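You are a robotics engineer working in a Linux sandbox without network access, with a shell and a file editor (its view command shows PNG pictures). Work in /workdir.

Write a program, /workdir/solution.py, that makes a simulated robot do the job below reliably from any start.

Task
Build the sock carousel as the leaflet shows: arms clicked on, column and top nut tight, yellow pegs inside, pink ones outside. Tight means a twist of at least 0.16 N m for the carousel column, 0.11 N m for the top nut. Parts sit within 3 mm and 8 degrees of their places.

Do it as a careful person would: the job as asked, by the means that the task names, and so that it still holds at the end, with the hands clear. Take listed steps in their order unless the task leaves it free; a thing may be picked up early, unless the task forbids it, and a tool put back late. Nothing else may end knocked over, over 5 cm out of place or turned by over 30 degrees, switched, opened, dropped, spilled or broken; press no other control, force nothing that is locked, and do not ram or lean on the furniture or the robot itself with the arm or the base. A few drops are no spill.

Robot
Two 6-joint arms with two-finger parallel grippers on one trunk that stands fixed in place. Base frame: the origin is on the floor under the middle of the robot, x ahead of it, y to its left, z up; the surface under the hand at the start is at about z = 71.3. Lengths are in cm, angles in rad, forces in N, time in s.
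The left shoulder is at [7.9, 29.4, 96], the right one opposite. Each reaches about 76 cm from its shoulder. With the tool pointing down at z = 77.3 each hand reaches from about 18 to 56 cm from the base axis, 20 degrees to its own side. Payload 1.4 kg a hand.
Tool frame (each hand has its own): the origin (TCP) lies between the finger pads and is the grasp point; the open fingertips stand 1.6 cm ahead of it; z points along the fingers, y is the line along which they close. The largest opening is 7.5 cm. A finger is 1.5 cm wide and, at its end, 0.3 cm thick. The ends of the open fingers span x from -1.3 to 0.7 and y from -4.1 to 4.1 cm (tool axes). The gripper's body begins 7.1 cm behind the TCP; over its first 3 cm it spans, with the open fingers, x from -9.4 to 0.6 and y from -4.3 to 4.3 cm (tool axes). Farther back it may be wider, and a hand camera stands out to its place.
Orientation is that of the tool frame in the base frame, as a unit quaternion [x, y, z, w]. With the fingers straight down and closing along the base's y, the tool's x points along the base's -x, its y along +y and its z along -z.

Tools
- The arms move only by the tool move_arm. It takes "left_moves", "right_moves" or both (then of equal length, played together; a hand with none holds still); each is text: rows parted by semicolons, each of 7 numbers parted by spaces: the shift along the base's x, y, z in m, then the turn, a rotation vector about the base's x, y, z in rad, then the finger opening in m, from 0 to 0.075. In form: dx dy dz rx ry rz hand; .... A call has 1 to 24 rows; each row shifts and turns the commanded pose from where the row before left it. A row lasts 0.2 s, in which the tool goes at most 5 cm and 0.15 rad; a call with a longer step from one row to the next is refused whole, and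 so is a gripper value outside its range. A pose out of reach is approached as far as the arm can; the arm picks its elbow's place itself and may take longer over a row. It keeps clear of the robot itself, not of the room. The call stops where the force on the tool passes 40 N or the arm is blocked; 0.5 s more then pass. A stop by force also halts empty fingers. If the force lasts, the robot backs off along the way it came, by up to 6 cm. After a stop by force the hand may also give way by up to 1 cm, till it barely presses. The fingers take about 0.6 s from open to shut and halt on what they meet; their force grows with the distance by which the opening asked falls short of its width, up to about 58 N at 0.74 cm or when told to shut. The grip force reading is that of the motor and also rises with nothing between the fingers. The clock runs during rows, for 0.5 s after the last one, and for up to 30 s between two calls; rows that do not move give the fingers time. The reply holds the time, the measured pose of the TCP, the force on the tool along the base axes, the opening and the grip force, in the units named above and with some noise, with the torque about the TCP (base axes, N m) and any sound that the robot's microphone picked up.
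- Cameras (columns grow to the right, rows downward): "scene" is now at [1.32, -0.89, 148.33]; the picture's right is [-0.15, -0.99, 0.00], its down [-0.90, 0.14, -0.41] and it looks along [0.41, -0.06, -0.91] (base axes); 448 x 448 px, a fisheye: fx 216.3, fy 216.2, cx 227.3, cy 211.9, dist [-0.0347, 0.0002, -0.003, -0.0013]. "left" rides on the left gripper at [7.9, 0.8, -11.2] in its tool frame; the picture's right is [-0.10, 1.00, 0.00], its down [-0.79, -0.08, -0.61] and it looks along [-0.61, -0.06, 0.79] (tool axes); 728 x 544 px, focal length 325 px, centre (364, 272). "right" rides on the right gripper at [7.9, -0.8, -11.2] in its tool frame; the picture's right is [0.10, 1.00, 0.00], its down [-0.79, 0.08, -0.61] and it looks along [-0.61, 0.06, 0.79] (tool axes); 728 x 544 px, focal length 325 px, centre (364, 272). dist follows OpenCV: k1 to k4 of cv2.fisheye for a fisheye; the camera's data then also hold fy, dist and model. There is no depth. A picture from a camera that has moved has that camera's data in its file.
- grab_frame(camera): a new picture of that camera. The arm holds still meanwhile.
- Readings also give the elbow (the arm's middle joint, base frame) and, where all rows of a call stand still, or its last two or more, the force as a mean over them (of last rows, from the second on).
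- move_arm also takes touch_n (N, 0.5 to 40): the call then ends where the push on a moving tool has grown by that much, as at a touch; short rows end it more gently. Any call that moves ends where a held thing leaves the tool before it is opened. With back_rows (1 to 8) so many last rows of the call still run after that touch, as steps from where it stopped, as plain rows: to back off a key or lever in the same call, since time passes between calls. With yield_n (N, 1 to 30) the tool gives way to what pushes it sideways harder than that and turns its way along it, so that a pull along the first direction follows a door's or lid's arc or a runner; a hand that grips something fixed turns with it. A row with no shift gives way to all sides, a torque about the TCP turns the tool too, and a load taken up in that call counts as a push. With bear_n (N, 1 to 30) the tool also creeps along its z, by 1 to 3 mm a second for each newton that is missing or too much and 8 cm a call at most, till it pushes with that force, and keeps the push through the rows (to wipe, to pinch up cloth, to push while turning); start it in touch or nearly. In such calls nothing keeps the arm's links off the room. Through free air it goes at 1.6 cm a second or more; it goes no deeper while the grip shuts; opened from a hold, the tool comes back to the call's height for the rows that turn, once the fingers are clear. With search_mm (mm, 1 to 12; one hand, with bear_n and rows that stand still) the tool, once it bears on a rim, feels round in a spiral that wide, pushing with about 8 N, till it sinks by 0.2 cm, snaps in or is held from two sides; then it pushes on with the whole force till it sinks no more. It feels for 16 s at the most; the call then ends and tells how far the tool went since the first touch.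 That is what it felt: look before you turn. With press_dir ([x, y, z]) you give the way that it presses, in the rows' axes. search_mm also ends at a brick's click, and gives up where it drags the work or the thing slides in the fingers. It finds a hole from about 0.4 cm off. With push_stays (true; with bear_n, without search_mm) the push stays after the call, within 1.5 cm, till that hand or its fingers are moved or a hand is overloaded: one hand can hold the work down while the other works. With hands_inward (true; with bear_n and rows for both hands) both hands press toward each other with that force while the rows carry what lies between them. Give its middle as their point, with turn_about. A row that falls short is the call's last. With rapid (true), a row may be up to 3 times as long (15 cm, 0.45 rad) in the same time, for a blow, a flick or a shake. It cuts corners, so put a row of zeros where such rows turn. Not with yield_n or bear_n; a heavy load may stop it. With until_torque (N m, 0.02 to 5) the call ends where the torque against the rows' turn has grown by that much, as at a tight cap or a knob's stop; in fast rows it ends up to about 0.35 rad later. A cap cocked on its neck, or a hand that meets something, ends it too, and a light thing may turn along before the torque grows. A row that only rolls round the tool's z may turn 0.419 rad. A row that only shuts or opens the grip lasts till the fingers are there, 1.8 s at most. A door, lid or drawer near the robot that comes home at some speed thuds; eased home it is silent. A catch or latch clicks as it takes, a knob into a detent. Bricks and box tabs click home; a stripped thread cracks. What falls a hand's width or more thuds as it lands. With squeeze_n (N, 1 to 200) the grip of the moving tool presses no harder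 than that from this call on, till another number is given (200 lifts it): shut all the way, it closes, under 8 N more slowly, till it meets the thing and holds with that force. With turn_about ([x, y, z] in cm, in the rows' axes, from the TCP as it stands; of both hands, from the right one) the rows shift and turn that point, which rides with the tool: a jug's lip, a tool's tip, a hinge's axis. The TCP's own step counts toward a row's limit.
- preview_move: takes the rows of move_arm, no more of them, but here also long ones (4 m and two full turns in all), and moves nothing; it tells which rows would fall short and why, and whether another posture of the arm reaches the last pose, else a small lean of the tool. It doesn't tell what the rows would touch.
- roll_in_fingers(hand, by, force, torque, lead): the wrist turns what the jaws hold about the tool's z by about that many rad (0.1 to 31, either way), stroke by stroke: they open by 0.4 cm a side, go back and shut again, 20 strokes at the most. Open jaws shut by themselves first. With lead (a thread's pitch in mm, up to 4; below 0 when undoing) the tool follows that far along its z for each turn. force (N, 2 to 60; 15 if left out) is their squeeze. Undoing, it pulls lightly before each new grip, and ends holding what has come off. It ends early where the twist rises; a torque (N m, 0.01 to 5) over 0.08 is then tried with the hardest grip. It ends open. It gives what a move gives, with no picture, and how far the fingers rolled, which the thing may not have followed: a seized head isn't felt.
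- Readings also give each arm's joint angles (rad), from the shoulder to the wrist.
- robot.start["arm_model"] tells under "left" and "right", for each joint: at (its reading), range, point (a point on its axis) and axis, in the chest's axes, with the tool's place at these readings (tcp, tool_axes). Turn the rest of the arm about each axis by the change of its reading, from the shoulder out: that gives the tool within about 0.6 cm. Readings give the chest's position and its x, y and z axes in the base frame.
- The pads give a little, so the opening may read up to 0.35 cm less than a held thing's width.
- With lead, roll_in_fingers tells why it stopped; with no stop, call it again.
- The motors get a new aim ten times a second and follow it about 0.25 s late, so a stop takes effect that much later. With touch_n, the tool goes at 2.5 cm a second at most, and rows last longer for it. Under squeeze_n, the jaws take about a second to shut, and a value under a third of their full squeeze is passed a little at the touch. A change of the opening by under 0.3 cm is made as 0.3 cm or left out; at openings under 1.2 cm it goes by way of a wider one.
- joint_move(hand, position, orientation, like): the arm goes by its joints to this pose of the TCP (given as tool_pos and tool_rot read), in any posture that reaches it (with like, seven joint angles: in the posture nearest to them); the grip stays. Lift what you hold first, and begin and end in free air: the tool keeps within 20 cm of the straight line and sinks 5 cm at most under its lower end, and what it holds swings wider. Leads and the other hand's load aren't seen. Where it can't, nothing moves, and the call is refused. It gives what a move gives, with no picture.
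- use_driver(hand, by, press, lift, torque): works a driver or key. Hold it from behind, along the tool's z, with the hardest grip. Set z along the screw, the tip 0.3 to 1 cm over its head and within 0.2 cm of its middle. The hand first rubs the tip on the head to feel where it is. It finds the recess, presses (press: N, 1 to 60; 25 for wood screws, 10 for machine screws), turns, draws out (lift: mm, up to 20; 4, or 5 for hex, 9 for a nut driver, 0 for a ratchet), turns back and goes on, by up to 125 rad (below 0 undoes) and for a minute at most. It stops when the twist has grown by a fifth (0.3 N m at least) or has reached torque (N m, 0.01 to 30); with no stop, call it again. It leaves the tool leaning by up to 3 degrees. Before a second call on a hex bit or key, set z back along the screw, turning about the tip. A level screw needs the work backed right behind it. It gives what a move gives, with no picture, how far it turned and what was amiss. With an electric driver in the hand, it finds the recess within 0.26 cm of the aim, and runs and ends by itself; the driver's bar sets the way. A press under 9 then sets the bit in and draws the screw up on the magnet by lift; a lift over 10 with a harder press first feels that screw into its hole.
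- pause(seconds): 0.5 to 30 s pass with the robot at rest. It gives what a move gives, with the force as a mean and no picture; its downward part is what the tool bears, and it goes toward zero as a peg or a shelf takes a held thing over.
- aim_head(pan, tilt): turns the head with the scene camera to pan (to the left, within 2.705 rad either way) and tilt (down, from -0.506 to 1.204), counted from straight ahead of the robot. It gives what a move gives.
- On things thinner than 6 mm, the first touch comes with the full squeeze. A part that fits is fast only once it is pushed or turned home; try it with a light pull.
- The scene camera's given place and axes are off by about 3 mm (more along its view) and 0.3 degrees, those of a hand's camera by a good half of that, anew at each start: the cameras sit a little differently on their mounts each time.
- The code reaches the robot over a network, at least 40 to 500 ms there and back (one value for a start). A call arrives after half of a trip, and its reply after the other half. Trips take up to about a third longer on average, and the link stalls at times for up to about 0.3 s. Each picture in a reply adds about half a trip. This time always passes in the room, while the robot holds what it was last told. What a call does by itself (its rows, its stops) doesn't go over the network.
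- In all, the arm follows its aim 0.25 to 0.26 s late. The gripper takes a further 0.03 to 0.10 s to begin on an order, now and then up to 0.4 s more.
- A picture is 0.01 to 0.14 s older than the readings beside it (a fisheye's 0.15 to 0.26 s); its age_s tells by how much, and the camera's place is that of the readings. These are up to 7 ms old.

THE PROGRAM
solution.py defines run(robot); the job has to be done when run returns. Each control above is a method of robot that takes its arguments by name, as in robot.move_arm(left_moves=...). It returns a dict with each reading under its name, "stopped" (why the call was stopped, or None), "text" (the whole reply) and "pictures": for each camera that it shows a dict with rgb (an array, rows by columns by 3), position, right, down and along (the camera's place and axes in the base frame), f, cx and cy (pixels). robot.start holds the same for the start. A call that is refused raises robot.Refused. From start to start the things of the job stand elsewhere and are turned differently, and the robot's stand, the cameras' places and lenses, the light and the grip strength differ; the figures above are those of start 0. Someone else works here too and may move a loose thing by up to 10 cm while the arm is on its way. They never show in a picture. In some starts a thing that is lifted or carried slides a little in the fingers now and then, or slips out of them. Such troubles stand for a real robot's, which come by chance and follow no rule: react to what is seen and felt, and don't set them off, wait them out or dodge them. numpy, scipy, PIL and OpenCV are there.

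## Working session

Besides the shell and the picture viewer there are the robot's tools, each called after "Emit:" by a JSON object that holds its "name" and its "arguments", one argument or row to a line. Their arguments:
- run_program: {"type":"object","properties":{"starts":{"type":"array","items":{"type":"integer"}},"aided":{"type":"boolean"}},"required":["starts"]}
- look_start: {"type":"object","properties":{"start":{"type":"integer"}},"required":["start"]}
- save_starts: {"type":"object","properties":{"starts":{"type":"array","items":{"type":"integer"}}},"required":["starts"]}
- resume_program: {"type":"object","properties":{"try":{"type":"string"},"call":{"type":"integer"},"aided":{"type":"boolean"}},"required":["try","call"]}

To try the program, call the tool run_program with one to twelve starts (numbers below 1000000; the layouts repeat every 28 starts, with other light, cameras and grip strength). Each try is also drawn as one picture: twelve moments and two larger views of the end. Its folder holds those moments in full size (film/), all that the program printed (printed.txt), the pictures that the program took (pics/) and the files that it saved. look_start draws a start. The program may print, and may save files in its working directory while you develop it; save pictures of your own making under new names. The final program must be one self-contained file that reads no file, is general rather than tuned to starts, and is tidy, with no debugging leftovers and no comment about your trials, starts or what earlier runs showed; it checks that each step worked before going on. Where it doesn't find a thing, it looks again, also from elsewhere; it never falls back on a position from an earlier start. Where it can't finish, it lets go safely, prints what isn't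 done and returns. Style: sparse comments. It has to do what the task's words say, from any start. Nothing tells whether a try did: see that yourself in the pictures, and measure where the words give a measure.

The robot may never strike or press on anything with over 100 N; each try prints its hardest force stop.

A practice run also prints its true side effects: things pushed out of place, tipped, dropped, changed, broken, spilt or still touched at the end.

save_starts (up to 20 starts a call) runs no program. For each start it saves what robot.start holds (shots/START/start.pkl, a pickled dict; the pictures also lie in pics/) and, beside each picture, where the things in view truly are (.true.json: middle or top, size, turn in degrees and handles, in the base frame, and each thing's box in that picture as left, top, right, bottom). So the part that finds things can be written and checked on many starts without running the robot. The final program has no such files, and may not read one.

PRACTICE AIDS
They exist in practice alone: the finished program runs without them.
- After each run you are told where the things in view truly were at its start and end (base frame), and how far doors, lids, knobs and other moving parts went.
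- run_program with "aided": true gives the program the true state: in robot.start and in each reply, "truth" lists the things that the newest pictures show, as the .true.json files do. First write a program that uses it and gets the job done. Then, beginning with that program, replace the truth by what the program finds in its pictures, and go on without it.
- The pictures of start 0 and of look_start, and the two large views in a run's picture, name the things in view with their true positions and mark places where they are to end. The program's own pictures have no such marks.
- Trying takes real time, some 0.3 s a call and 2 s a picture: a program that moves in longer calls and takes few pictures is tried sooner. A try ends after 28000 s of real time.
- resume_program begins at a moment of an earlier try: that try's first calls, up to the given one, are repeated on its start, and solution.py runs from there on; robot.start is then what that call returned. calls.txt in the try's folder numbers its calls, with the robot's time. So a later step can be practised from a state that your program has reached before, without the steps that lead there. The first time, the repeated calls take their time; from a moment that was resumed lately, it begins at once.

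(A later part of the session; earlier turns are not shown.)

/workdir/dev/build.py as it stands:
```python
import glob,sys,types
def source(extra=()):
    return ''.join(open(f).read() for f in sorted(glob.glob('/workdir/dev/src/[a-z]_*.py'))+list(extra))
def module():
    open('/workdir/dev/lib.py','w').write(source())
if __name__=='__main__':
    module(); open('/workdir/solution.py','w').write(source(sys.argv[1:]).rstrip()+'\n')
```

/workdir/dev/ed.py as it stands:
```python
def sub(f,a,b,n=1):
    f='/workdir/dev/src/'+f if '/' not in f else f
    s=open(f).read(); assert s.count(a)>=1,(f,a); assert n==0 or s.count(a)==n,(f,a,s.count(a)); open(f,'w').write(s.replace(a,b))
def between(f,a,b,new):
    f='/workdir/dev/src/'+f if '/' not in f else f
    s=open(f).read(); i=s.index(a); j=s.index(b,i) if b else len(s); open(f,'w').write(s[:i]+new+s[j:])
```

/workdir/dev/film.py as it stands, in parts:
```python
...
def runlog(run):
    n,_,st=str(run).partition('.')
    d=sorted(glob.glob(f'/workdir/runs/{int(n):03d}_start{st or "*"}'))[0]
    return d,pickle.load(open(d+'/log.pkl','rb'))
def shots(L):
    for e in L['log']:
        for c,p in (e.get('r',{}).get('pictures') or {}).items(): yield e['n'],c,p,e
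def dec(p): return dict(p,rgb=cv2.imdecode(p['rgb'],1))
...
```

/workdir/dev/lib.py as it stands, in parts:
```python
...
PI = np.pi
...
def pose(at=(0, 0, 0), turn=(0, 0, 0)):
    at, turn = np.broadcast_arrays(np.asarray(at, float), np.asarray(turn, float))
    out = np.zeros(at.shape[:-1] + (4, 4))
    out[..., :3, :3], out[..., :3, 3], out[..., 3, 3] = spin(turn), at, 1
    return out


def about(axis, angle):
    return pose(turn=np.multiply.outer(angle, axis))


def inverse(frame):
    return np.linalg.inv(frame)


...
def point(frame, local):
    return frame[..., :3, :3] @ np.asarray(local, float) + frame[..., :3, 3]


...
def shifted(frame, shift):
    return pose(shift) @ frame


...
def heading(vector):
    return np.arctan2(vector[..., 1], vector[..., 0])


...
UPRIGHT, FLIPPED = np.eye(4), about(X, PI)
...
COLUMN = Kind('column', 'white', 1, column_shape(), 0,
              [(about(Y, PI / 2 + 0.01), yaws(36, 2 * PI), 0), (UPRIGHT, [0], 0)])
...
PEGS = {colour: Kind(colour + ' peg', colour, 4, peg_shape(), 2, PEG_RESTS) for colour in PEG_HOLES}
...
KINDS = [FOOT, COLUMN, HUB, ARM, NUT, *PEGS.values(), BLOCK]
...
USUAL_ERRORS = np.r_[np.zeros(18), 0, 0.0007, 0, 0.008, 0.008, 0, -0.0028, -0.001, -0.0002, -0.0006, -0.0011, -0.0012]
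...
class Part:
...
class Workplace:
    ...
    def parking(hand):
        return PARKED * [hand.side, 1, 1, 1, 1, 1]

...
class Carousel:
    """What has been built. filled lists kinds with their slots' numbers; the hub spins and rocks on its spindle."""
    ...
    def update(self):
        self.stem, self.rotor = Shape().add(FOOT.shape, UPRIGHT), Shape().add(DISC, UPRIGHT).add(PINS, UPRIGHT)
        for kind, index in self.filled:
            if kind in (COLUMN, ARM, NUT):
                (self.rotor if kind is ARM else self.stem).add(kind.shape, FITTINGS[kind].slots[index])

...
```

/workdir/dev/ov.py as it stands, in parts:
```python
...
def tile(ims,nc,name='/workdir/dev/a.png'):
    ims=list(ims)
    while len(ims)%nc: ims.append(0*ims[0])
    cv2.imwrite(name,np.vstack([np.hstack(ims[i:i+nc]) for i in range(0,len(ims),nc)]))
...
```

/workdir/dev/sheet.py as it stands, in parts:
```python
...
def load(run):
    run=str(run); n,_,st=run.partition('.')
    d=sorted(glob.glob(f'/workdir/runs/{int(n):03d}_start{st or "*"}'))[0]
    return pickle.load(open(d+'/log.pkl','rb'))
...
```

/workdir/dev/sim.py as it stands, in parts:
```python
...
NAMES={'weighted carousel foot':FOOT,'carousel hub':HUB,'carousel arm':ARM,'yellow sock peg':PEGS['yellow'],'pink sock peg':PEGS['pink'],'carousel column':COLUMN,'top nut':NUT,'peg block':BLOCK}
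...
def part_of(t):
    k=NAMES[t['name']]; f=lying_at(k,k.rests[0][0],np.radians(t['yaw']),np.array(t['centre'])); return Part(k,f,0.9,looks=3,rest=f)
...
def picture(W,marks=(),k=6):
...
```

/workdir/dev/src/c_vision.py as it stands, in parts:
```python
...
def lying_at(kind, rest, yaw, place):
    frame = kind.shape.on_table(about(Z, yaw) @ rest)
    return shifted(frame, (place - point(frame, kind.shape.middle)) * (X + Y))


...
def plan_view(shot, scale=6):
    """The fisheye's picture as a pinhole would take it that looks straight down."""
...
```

View /workdir/dev/a.png

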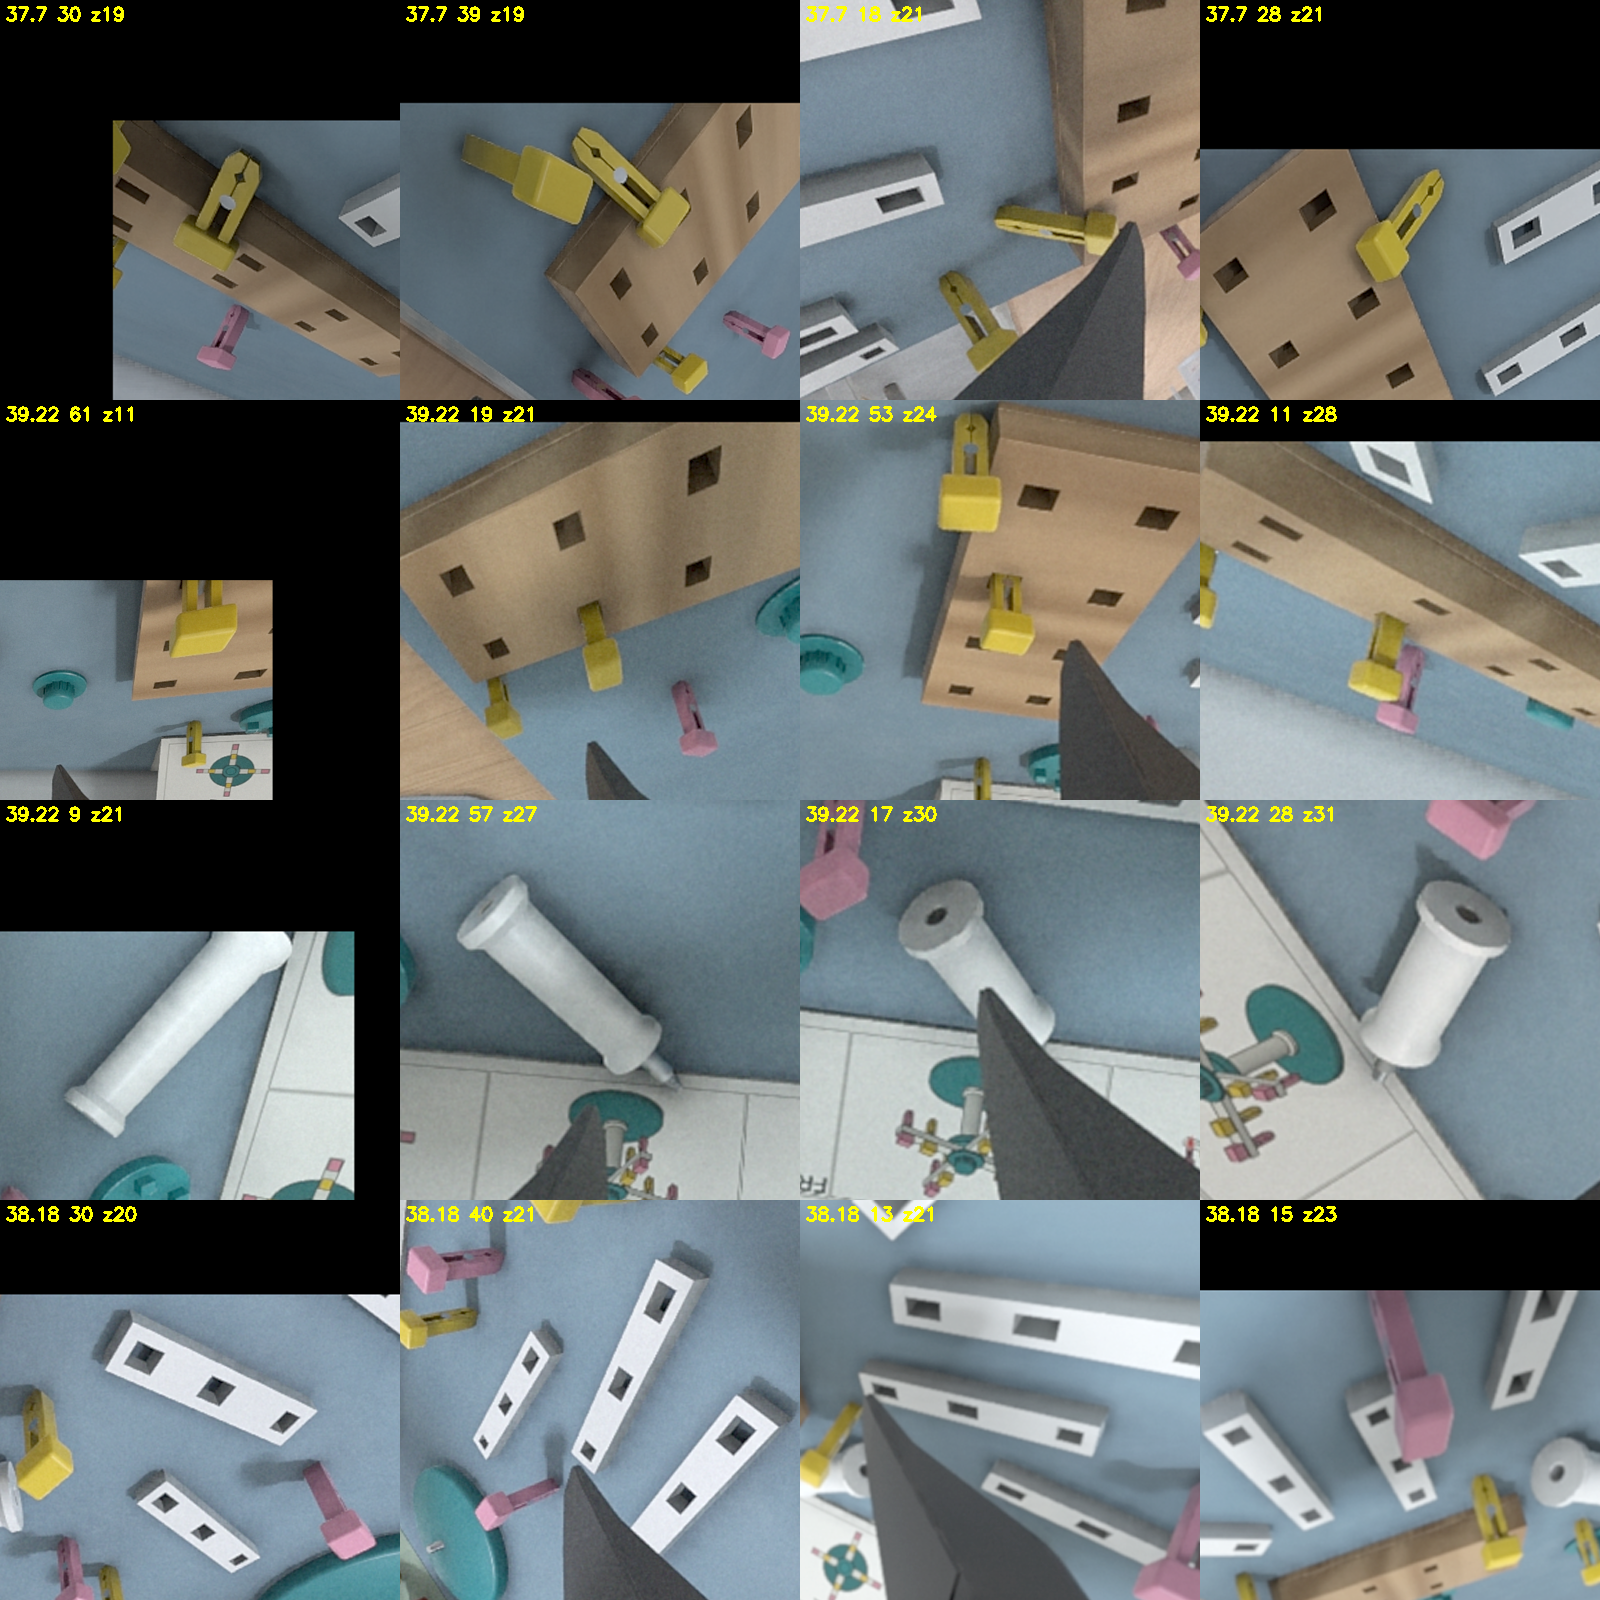

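```bash
cd /workdir; python3 - <<'E'
import sys; sys.path.insert(0,'dev')
from ed import *
between('/workdir/dev/sim.py',"def part_of(t):","def picture(W",'''DB=pickle.load(open('/workdir/dev/truth.pkl','rb'))
def state(path):
    reg={'kind%d'%i:k for i,k in enumerate(KINDS)}; reg.update({'cls'+n:v for n,v in globals().items() if isinstance(v,type)}); reg['robot']=None; reg['none']=None
    class U(pickle.Unpickler):
        def persistent_load(s,k): return reg[k]
    return U(open(path,'rb')).load()
def world(s):
    W=state(DB[s]['state']); old=W.map.parts; W.map.parts=[]; W.doubt=0
    for h in W.hands: h.aim=h.reading=W.parking(h); h.errors=USUAL_ERRORS.copy()
    for t in DB[s]['things']:
        c=np.array(t['centre'])
        if t['name']=='weighted carousel foot': W.carousel=Carousel(c); W.carousel.spun=about(Z,W.random.uniform(0,PI/2))
        elif t['name'] in NAMES:
            k=NAMES[t['name']]; rest=k.rests[0][0]; yaw=np.radians(t['yaw'])
            if k is COLUMN:
                m=[p for p in old if p.kind is COLUMN][0]; rest=UPRIGHT if t['tilt']<10 else rest; yaw=heading(m.frame[:3,2])
            f=lying_at(k,rest,yaw,c)
            if k in PEGS.values():
                if t['tilt']>20: f=pose(c)@about(Z,np.radians(LEAN_YAW))@about(X,np.radians(t['tilt']))@pose(-k.shape.middle)
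                else: f=shifted(f,(t['foot_top_z'][0]-74)*Z)
            W.map.parts.append(Part(k,f,0.9,looks=3,rest=f))
    return W
LEAN_YAW=45
''')
E
(timeout 560 python3 dev/sim.py "range(0,14)" a > /tmp/s1.txt 2>&1 &  timeout 560 python3 dev/sim.py "range(14,28)" b > /tmp/s2.txt 2>&1; wait); cat /tmp/s1.txt /tmp/s2.txt
```

```text
<string>:22: DeprecationWarning: Numpy has detected that you (may be) writing to an array with
overlapping memory from np.broadcast_arrays. If this is intentional
set the WRITEABLE flag True or make a copy immediately before writing.
0 13s ~cl90:5.6 Cl-50:1.4 Al*20:2.2 Al-15:2.7 Al10:3.0 Al30:3.6 Nl40:0.8 Yr30:1.3 s60 Yr30:2.8 Yl50:1.9 s90 Yr50:3.1 Pl20:1.2 Pr30:1.3 Pl10:1.9 s30 Pr*40:4.2 
     BAD [('hub', 'no hand can take hol', [(array([74.6,  6.7]), 72)])]
1 20s ~cl*-90:5.6 Cl-40:1.1 Hr20:0.6 Ar*10:2.3 Al40:2.6 Ar*30:2.8 ~ar10:6.1 Al0:3.0 Nr30:0.7 Yr10:1.3 Yr50:1.6 Yr30:1.7 Yr-30:1.8 Pr20:1.2 Pr-15:1.7 Pr30:1.8 Pr*40:3.0 
2 16s Cl68:3.8 Hr40:1.0 Al*20:2.2 Al10:2.6 Al*20:3.1 ~ar10:6.1 Ar*20:2.1 Nr52:1.2 Yl20:1.2 Yl20:1.4 Yr20:1.9 s60 Yr*30:4.3 Pr20:1.4 Pl40:1.6 Pr40:1.6 s-30 Pr40:2.9 
3 16s Cr60:1.4 Hr20:0.7 Ar*20:2.2 Ar10:2.4 Ar*20:2.7 Ar0:3.0 Nr30:0.9 Yr10:1.2 Yr20:1.2 ~yr*-15:5.3 Yr10:1.3 Pr10:1.4 Pl10:1.4 Pr10:1.5 Pr20:1.4 
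     BAD [('yellow peg', 'no hand can take hol', [(array([49.2, -9. ]), 48)])]
4 15s Cl-75:3.0 Hl20:0.6 Al0:2.3 Ar*20:2.7 Al0:2.7 Nl30:0.7 Yl10:1.1 Yl20:1.4 Yr40:1.9 s60 Yr50:3.1 Pl10:1.2 Pr20:1.4 Pr40:1.6 Pr40:2.1 
     BAD [('arm', 'no hand can take hol', [(array([70.5, -4.1]), 69)])]
5 12s Cr75:2.6 Hr46:1.2 Ar*10:2.2 Ar*20:2.4 Ar0:2.4 Ar10:2.6 Nr20:0.6 Yr10:1.3 Yr10:1.4 Yr10:1.5 Yr10:1.3 Pr10:1.5 Pr-15:1.6 s60 Pr-30:3.7 Pr20:2.0 
6 14s Cl-50:1.1 Hl20:0.9 Al10:2.4 Ar30:2.7 Al*0:3.4 Al-15:3.4 Nl46:3.0 Yl10:1.2 Yr50:1.6 Yr40:2.2 s60 Yr50:3.1 Pl20:1.2 Pr20:1.4 Pl20:1.5 s30 Pr*40:4.4 
7 17s Cl-75:3.6 Hl30:0.9 Ar*20:2.5 Al0:2.7 Al*20:2.2 ~ar10:6.3 Ar20:2.4 Yr20:1.3 Yr40:1.4 Yr40:1.8 Yr*40:3.8 Pl30:1.3 Pr10:1.3 Pr*30:2.8 s-180 Pr60:4.6 
     BAD [('nut', 'no hand can take hol', [(array([72. , -8.5]), 69)])]
8 15s Hr10:0.7 Ar*20:2.4 Ar10:2.6 Ar*20:2.6 Ar30:3.1 Nr20:0.6 Yr20:1.3 Yr10:1.4 Yr40:1.5 Yr20:2.6 Pr20:1.4 Pr-15:1.5 Pr-15:1.6 Pr30:1.7 
     BAD [('column', 'no hand can take hol', [(array([ 56., -20.]), 50)])]
9 15s Cr-50:1.1 Hr20:0.6 Ar*20:2.3 Al10:2.6 Ar*20:2.8 s150 Ar*30:4.0 Nr20:0.6 Yr20:1.3 Yl30:1.5 Yr30:1.6 Yr-15:2.2 Pr10:1.2 Pl10:1.5 Pr-15:2.0 Pl20:3.1 
10 17s Cl-50:1.7 Hr20:0.6 Ar*10:2.2 Ar*20:2.6 s-90 Ar*20:3.8 Nr30:0.7 Yr20:1.2 Yl30:1.4 Yr40:1.5 Yl*-15:3.6 Pr10:1.2 Pr-15:1.6 Pl-15:2.1 s30 Pr40:2.9 
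     BAD [('arm', 'no hand can take hol', [(array([ 20.4, -10.3]), 24)])]
11 17s ~cl90:5.7 Cr-50:1.7 Al10:2.3 Al0:2.4 Al-15:2.7 s60 Ar*20:4.6 Nl30:0.8 Yl10:1.2 Yr20:1.4 Yr30:1.9 Yr*40:3.0 Pr20:1.2 Pl0:1.4 Pl40:1.5 Pr50:2.9 
     BAD [('hub', 'no hand can take hol', [(array([70.5, -4. ]), 69)])]
12 12s Cl30:0.8 Hl20:0.7 Al10:2.3 Al20:2.6 Al10:2.9 s60 Ar*30:3.7 Nr40:1.0 Yr20:1.4 Yl30:1.6 Yr50:1.9 Pr30:1.3 Pl0:1.3 Pl10:1.5 Pl*0:2.9 
     BAD [('yellow peg', 'no hand can take hol', [(array([71.9,  3.7]), 70)])]
13 13s Cl-60:1.5 Hl20:1.0 Al10:2.4 Al0:2.6 Ar40:2.8 s60 Al-15:5.8 Nr46:0.9 Yr30:1.3 Yl10:1.4 Yr50:1.7 Yl-15:1.7 Pl10:1.2 Pl10:1.3 Pr40:1.4 
     BAD [('pink peg', 'no hand can take hol', [(array([71.2,  4.2]), 70)])]
<string>:22: DeprecationWarning: Numpy has detected that you (may be) writing to an array with
overlapping memory from np.broadcast_arrays. If this is intentional
set the WRITEABLE flag True or make a copy immediately before writing.
14 14s Hr30:0.7 Ar*20:2.7 Al20:3.1 Ar-15:3.3 s150 Ar*30:4.1 Nr52:1.1 Yr20:1.2 Yl20:1.4 Yr40:1.4 Yl20:1.7 Pr40:1.4 Pl40:1.7 Pr*30:2.8 Pr50:3.2 
     BAD [('column', 'no hand can take hol', [(array([55.4, -7.4]), 54)])]
15 14s Hl30:0.9 Al*10:2.0 Al10:2.4 Al*20:2.6 Al0:2.7 Nl46:1.1 Yl30:1.4 Yr30:1.5 Yl0:1.5 Yl10:2.1 Pr20:1.2 Pl0:1.4 s-90 Pr30:2.8 Pl50:2.8 
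     BAD [('column', 'no hand can take hol', [(array([71. , -7.6]), 68)])]
16 16s ~cl*-90:5.9 Cl-60:1.8 Hr40:1.0 Al*10:2.2 Al0:2.5 Al*20:2.6 Al40:5.2 Yl10:1.2 Yl10:1.3 Yl10:1.4 Yr40:2.7 Pl10:1.1 Pr30:1.3 Pl*50:3.2 
     BAD [('nut', 'no hand can take hol', [(array([73.9, -7.9]), 71)]), ('pink peg', 'no hand can take hol', [(array([44.2, 14.8]), 41)])]
17 17s Cr75:2.4 Hr20:0.7 Ar*10:2.3 Al20:2.5 Ar0:3.1 Nr10:0.7 Yr30:1.3 Yr0:1.4 Yr30:1.7 Pr10:1.2 Pr10:1.3 Pr10:1.4 Pr-30:1.9 
     BAD [('arm', 'no hand can take hol', [(array([ 19.7, -22.3]), 15)]), ('yellow peg', 'no hand can take hol', [(array([21.1, -2.5]), 31)])]
18 15s ~cl*90:7.0 Cr-40:2.2 Hr40:1.0 Al10:2.4 Al0:2.6 Al0:3.3 s-90 Al-15:5.9 Nr52:1.6 Yl20:1.2 Yr30:1.4 Yl0:1.8 s90 Yr50:3.1 Pr30:1.3 Pl0:1.3 Pl20:1.4 s60 Pr30:2.8 
19 15s Cl68:1.6 Hl30:0.8 Al*20:2.2 Al10:2.3 Al10:2.5 ~al10:6.8 Al0:2.5 Yr30:1.3 Yr50:2.3 s60 Yr40:3.1 s-150 Yr50:4.0 Pr30:1.3 Pl20:1.4 Pl10:1.9 s150 Pr20:3.4 
     BAD [('nut', 'no hand can take hol', [(array([73.6, -2.3]), 73)])]
20 14s Cr68:1.7 Hl20:0.7 Al*20:2.3 Al10:3.0 Al0:2.5 Nr40:0.8 Yl10:1.3 Yl20:1.5 Yl*40:3.1 s-30 Yl50:3.8 Pl20:1.2 Pr20:1.3 Pl10:1.5 Pl*30:3.0 
     BAD [('arm', 'no hand can take hol', [(array([72.1, -1.7]), 71)])]
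21 14s Cl-50:3.0 Hr40:0.9 Al*20:2.2 Al10:2.6 Al10:2.7 Al10:2.9 Nr46:1.1 Yl10:1.4 Yl20:1.6 Yr20:1.9 s60 Yr*50:4.5 Pr20:1.2 Pl10:2.1 s90 Pr20:2.7 Pr*60:5.1 
22 14s Cl75:4.0 Hl40:1.0 Al10:2.3 Al10:2.8 Ar*30:2.5 Nr46:1.7 Yl0:1.3 Yr20:1.4 Yr50:1.8 s90 Yr60:3.6 Pl30:1.3 Pr50:1.5 Pl-15:2.3 ~pr*10:5.8 Pl20:1.2 
     BAD [('arm', 'no hand can take hol', [(array([47.5,  8.9]), 46)])]
23 16s Cl-40:0.9 Hl20:0.8 Al*20:2.2 Ar*20:2.3 Al10:3.0 Al0:2.7 Nr30:0.8 Yr40:1.5 Yr20:1.6 Yr*50:3.1 s60 Yl*60:5.1 Pr10:1.3 s-60 Pr20:2.7 Pr50:2.9 
     BAD [('pink peg', 'no hand can take hol', [(array([20.8, 13.7]), 22)])]
24 14s Cl-60:1.9 Hl20:0.8 Al10:2.4 Al0:2.7 Ar*30:2.5 s-60 Al-15:4.2 Yl20:1.2 Yl-15:1.5 Yl50:2.5 s-60 Yl50:5.2 Pl10:1.2 Pr30:1.3 s90 Pr30:2.9 Pl50:3.0 
     BAD [('nut', 'no hand can take hol', [(array([71.1, 14. ]), 67)])]
25 14s ~cl-75:4.9 Cl-40:1.2 Hl10:0.7 Al10:2.4 Ar30:2.7 Al-15:2.8 s-60 Al*30:4.1 ~pr*40:3.1 Nl46:3.1 Yl20:1.4 Yl20:1.4 Yl-15:1.5 Yr30:1.7 Pl0:1.3 Pr30:1.4 Pl40:1.7 s120 Pr20:3.2 
26 15s Cl-60:1.7 Hl20:0.8 Al*20:2.2 Al*10:2.4 Al0:3.0 Yl10:1.3 Yr20:1.3 Yl-15:1.6 s60 Yr*40:4.4 Pr20:1.2 Pl20:1.2 Pr40:1.6 Pl-15:1.9 
     BAD [('arm', 'no hand can take hol', [(array([ 66.4, -16.1]), 61)]), ('nut', 'no hand can take hol', [(array([72. , -3.8]), 71)])]
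27 15s Cl30:0.5 Hr40:0.9 Al*10:2.3 Al10:2.4 Al10:2.8 Al*20:3.3 Nl20:0.6 Yr20:1.3 Yr50:1.5 Yl0:5.5 s-90 Yr60:5.8 Pr20:1.2 Pl0:1.2 Pr50:2.7 s-90 Pr20:2.8 
```

View /workdir/dev/a.png

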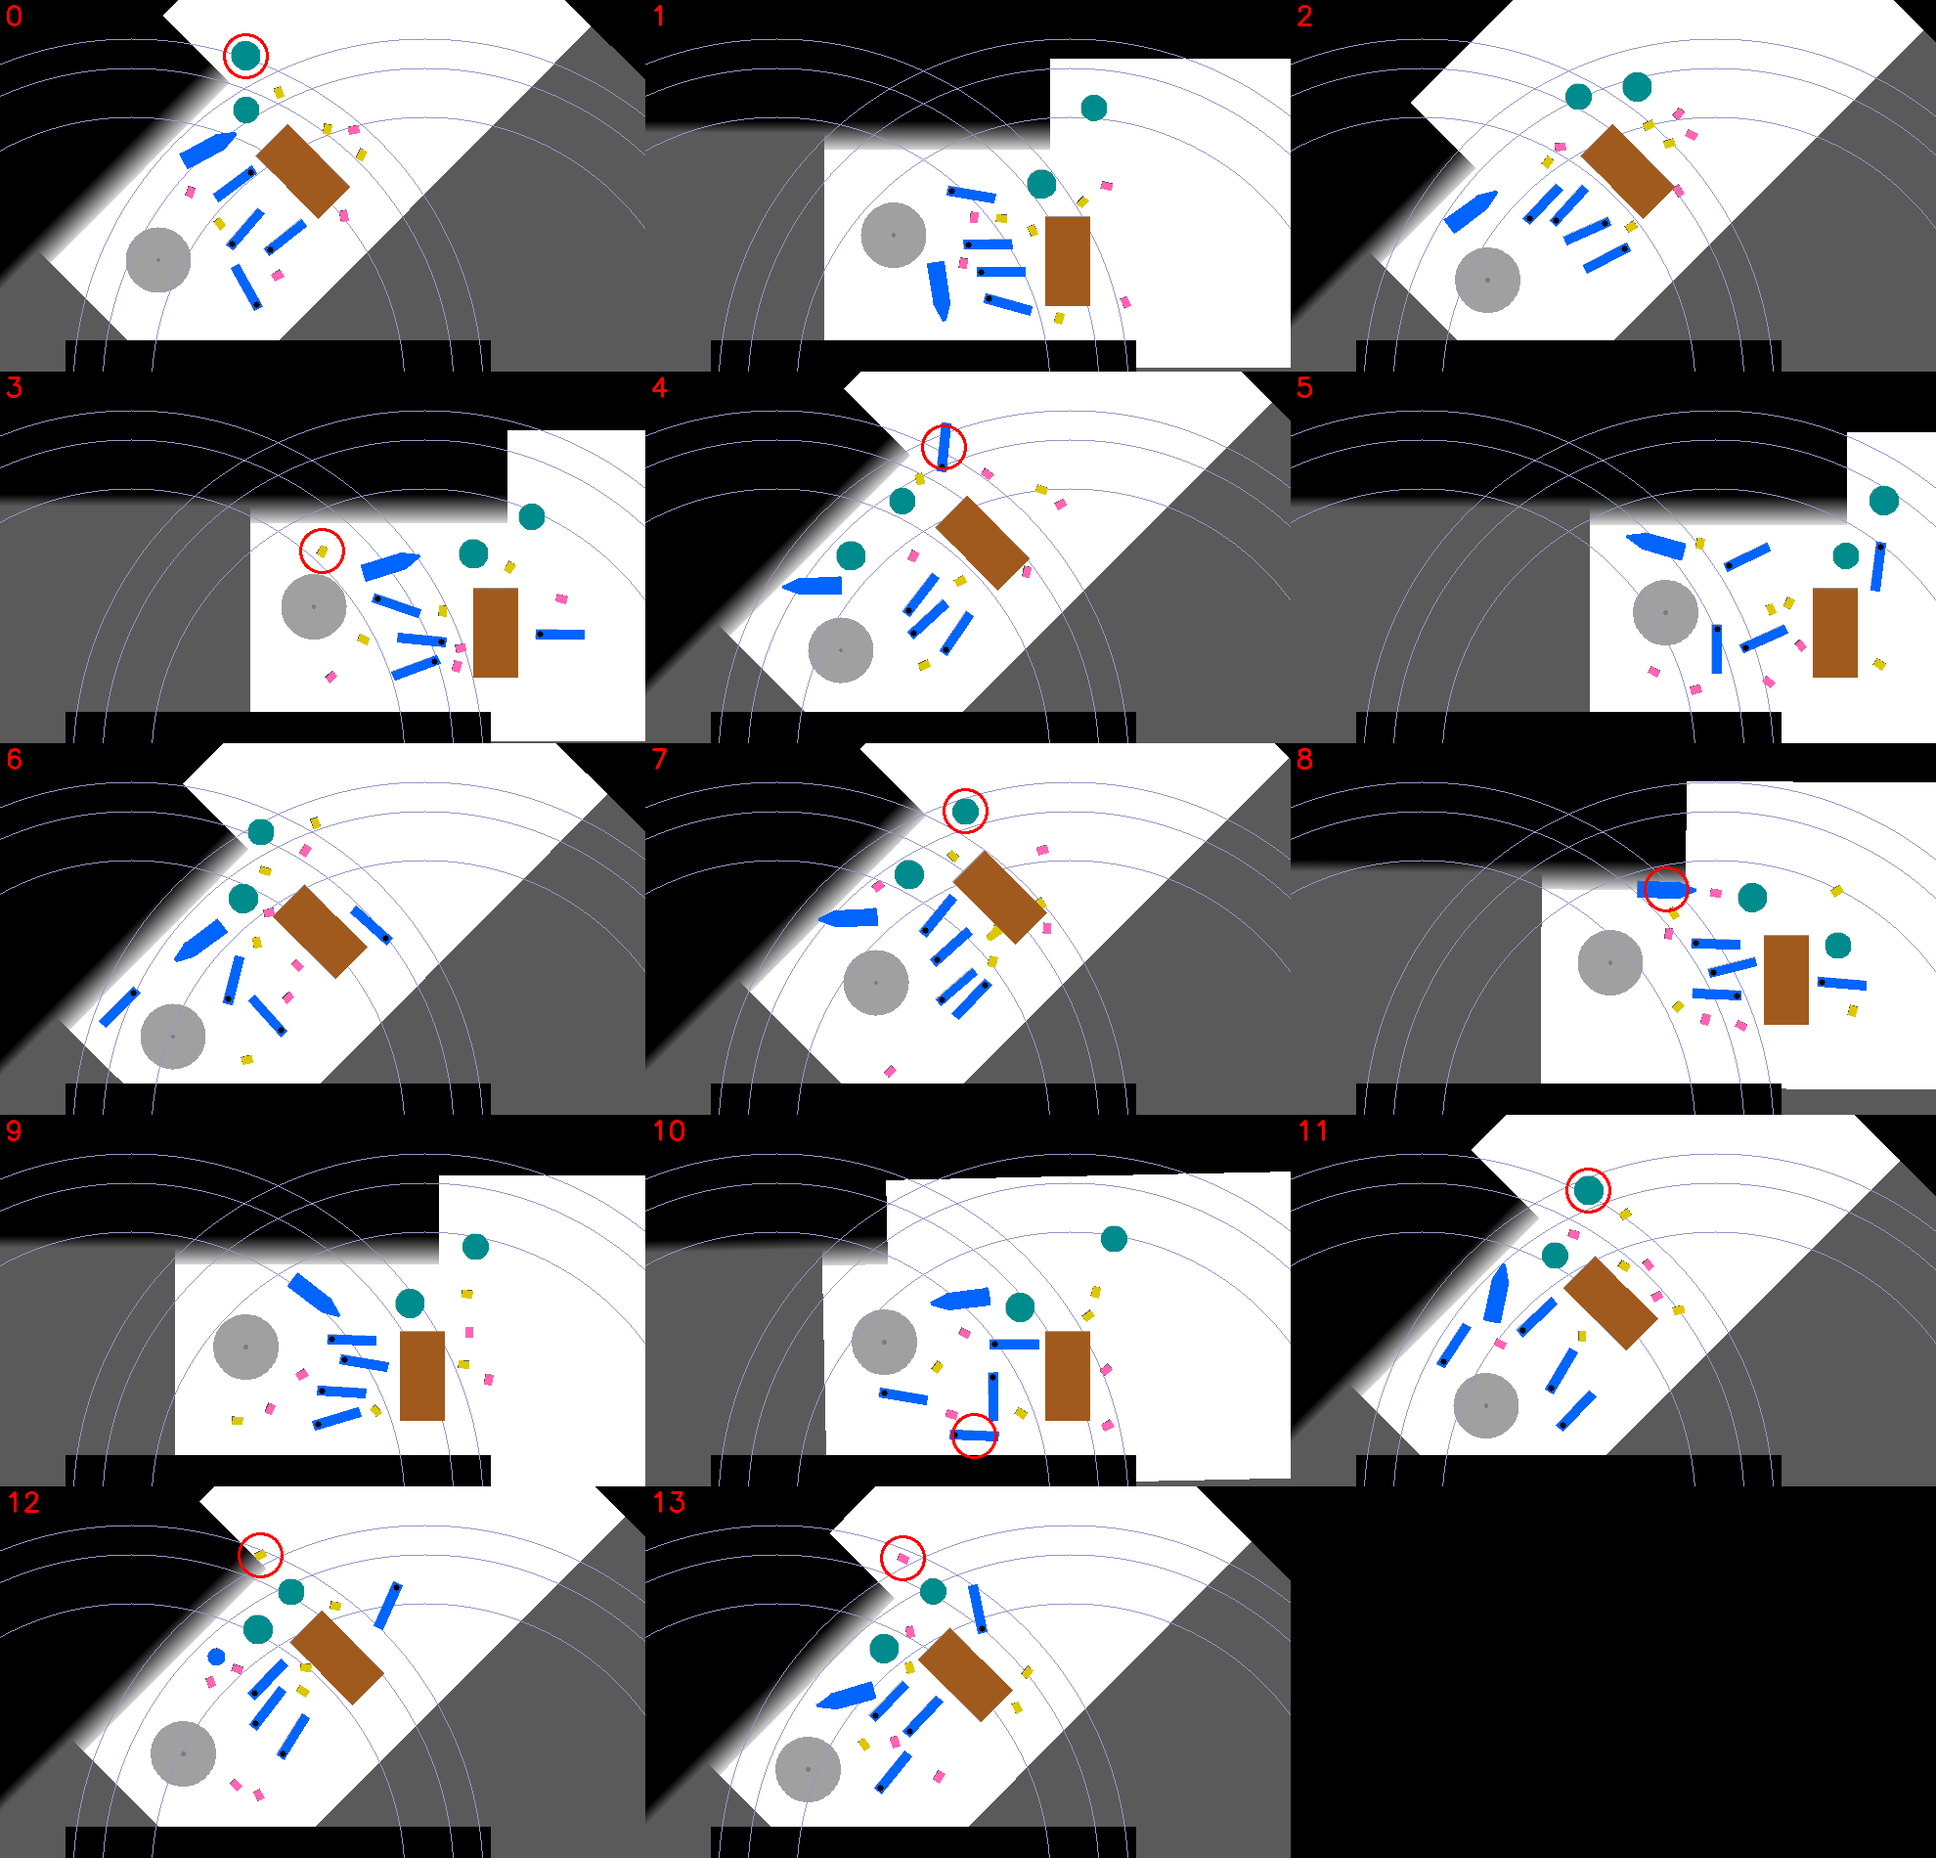

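View /workdir/dev/b.png

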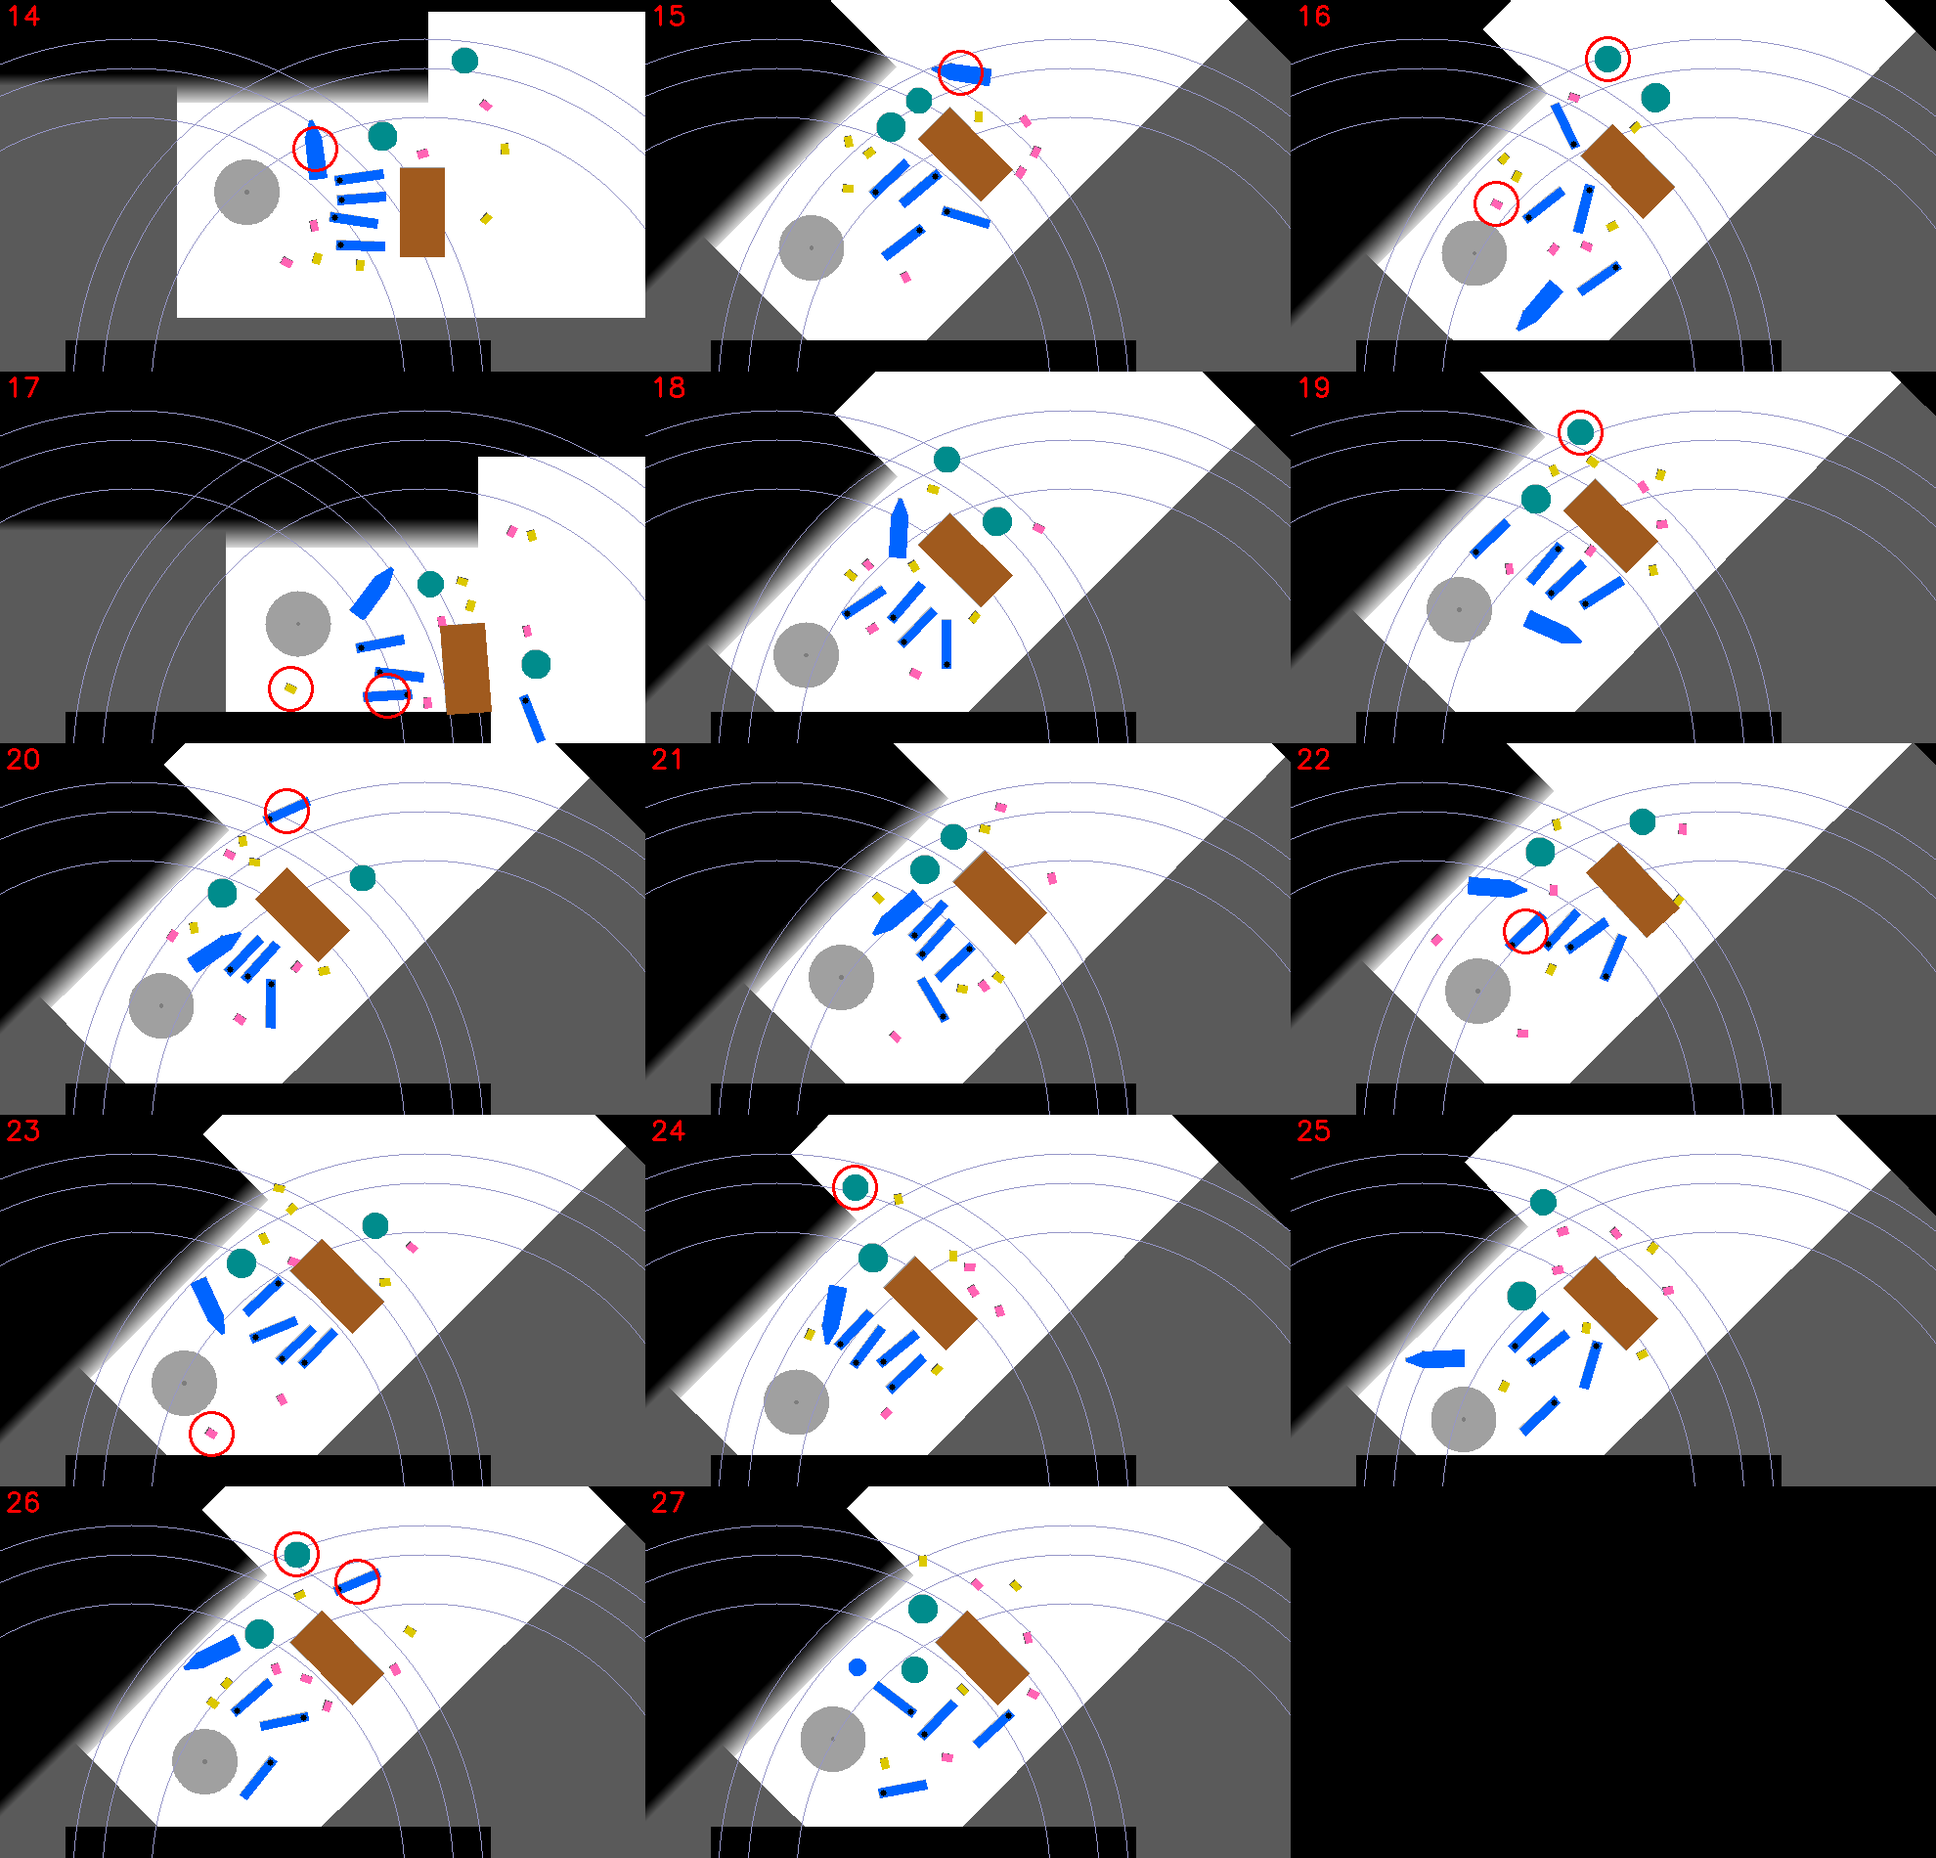

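```bash
cd /workdir; cat > /tmp/t.py <<'E'
import sys; sys.path.insert(0,'/workdir/dev')
from ov import *
np.set_printoptions(precision=1,suppress=True,linewidth=200)
DB=pickle.load(open('dev/truth.pkl','rb'))
for s in DB:
    W=state(DB[s]['state']); R=W.room; t=[t for t in DB[s]['things'] if t['name']=='carousel leaflet']
    print(s,'sh',W.hands[1].shoulder[:3,3],'hd %.1f half %.1f'%(heading(R.frame[:3,0])*57.3,R.half),R.low,R.high,[(point(inverse(R.frame),x['centre']),x['size'],x['yaw']+90,x['tilt']) for x in t])
E
python3 /tmp/t.py; python3 - <<'E'
import sys; sys.path.insert(0,'/workdir/dev')
from ov import *
ims=[]
for run in ['37.8','38.10','38.12','39.22','37.0','38.14']:
    d,L=runlog(run); p=[p for n,c,p,e in shots(L) if c=='scene'][0]; pl=plan_view(dec(p)); im=np.uint8(pl.rgb[100:700,50:900,::-1].clip(0,255)); ims.append(cv2.resize(im,None,fx=0.7,fy=0.7,interpolation=cv2.INTER_AREA))
tile(ims,3)
E
```

```text
0 sh [  6. -30.  96.] hd 45.2 half 21.7 [-36.6 -82.8] [19.7 28.1] [(array([ 8.5,  0.8, 13.3]), [42.0, 19.3, 26.5], 45.0, 0)]
1 sh [  6. -30.  96.] hd 0.0 half 9.3 [-36.8 -74.3] [18.9 34.7] [(array([ 9. , 11.9, 13.3]), [42.0, 19.3, 26.5], 2.0, 0)]
2 sh [  6. -30.  96.] hd 45.0 half 9.3 [-37.  -94.9] [19.3 15.9] [(array([  9.4, -10.7,  13.3]), [42.0, 19.3, 26.5], 45.0, 0)]
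3 sh [  6. -30.  96.] hd 0.0 half 21.7 [-36.8 -74.7] [19.2 28.7] [(array([ 9.3,  1. , 13.3]), [42.0, 19.3, 26.5], 0.0, 0)]
4 sh [  6. -30.  96.] hd 45.0 half 21.6 [-36.8 -82.4] [19.5 28.4] [(array([ 8.7,  0.8, 13.3]), [42.0, 19.3, 26.5], 45.0, 0)]
5 sh [  6. -30.  96.] hd 0.0 half 21.7 [-37.1 -64.7] [19.2 28.7] []
6 sh [  6. -30.  96.] hd 45.2 half 21.7 [-36.4 -82.2] [19.3 28. ] [(array([ 9.5,  0. , 13.3]), [42.0, 19.3, 26.5], 45.0, 0)]
7 sh [  6. -30.  96.] hd 45.0 half 21.6 [-36.3 -83.1] [19.5 27.2] [(array([ 9.8,  0.9, 13.3]), [42.0, 19.3, 26.5], 45.0, 0)]
8 sh [  6. -30.  96.] hd -0.2 half 4.8 [-32.8 -80.9] [22.5 22.4] [(array([13.3, -5.1, 13.3]), [42.0, 19.3, 26.5], 0.0, 0)]
9 sh [  6. -30.  96.] hd 0.0 half 21.5 [-37.5 -79.5] [18.5 30.2] [(array([ 9.6, -0. , 13.3]), [42.0, 19.3, 26.5], 1.0, 0)]
10 sh [  6. -30.  96.] hd 1.2 half 3.0 [ -37.7 -103.6] [17.5  8.1] [(array([  7.4, -18.3,  13.3]), [42.0, 19.3, 26.5], -4.0, 0)]
11 sh [  6. -30.  96.] hd 45.0 half 21.4 [-36.1 -82.7] [20.  27.8] [(array([ 9.1,  0.8, 13.3]), [42.0, 19.3, 26.5], 45.0, 0)]
12 sh [  6. -30.  96.] hd 45.0 half 21.9 [-36.6 -82. ] [19.8 28.8] [(array([ 8.7,  0.9, 13.3]), [42.0, 19.3, 26.5], 45.0, 0)]
13 sh [  6. -30.  96.] hd 45.2 half 21.2 [-35.7 -81.7] [19.2 27.4] [(array([10.2,  0.4, 13.3]), [42.0, 19.3, 26.5], 47.0, 0)]
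14 sh [  6. -30.  96.] hd 0.0 half 21.3 [-36.1 -81.7] [18.9 27.7] [(array([ 9.3, -0. , 13.3]), [42.0, 19.3, 26.5], 0.0, 0)]
15 sh [  6. -30.  96.] hd 45.0 half 21.1 [-36.1 -79.5] [19.3 29.1] [(array([ 9.2,  0.8, 13.3]), [42.0, 19.3, 26.5], 47.0, 0)]
16 sh [  6. -30.  96.] hd 45.2 half 21.4 [-36.7 -84.4] [19.  25.7] [(array([ 9.1,  0.9, 13.3]), [42.0, 19.3, 26.5], 45.0, 0)]
17 sh [  6. -30.  96.] hd 0.0 half 21.3 [-34.5 -80.3] [18.9 28. ] [(array([ 9.3,  0.3, 13.3]), [42.0, 19.3, 26.5], 0.0, 0)]
18 sh [  6. -30.  96.] hd 45.0 half 21.3 [-36.6 -81.4] [18.6 28.1] [(array([10.4,  0.8, 13.3]), [42.0, 19.3, 26.5], 44.0, 0)]
19 sh [  6. -30.  96.] hd 45.3 half 21.4 [-36.  -81.4] [19.7 29.2] [(array([ 9.1,  1.4, 13.3]), [42.0, 19.3, 26.5], 46.0, 0)]
20 sh [  6. -30.  96.] hd 44.8 half 21.3 [-36.5 -82. ] [19.3 27.9] [(array([ 9. ,  0.4, 13.3]), [42.0, 19.3, 26.5], 45.0, 0)]
21 sh [  6. -30.  96.] hd 45.3 half 21.6 [-35.2 -76.8] [19.9 32.4] []
22 sh [  6. -30.  96.] hd 44.9 half 21.4 [-36.8 -81.3] [19.4 28.5] [(array([ 8.2,  1. , 13.3]), [42.0, 19.3, 26.5], 45.0, 0)]
23 sh [  6. -30.  96.] hd 45.0 half 21.4 [-36.1 -81.8] [19.3 27.8] [(array([ 9.4,  1.2, 13.3]), [42.0, 19.3, 26.5], 45.0, 0)]
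24 sh [  6. -30.  96.] hd 45.2 half 21.6 [-36.2 -83. ] [19.6 27.5] [(array([ 9.1,  0.5, 13.3]), [42.0, 19.3, 26.5], 47.0, 0)]
25 sh [  6. -30.  96.] hd 44.8 half 21.2 [-36.3 -82.7] [18.8 25.7] [(array([ 8.8,  0.3, 13.3]), [42.0, 19.3, 26.5], 46.0, 0)]
26 sh [  6. -30.  96.] hd 44.8 half 21.4 [-36.5 -81.7] [19.2 28.3] [(array([ 9.7,  0.5, 13.3]), [42.0, 19.3, 26.5], 45.0, 0)]
27 sh [  6. -30.  96.] hd 45.2 half 21.5 [-35.5 -80.3] [19.7 28.5] [(array([ 9.3,  0.4, 13.3]), [42.0, 19.3, 26.5], 46.0, 0)]
```

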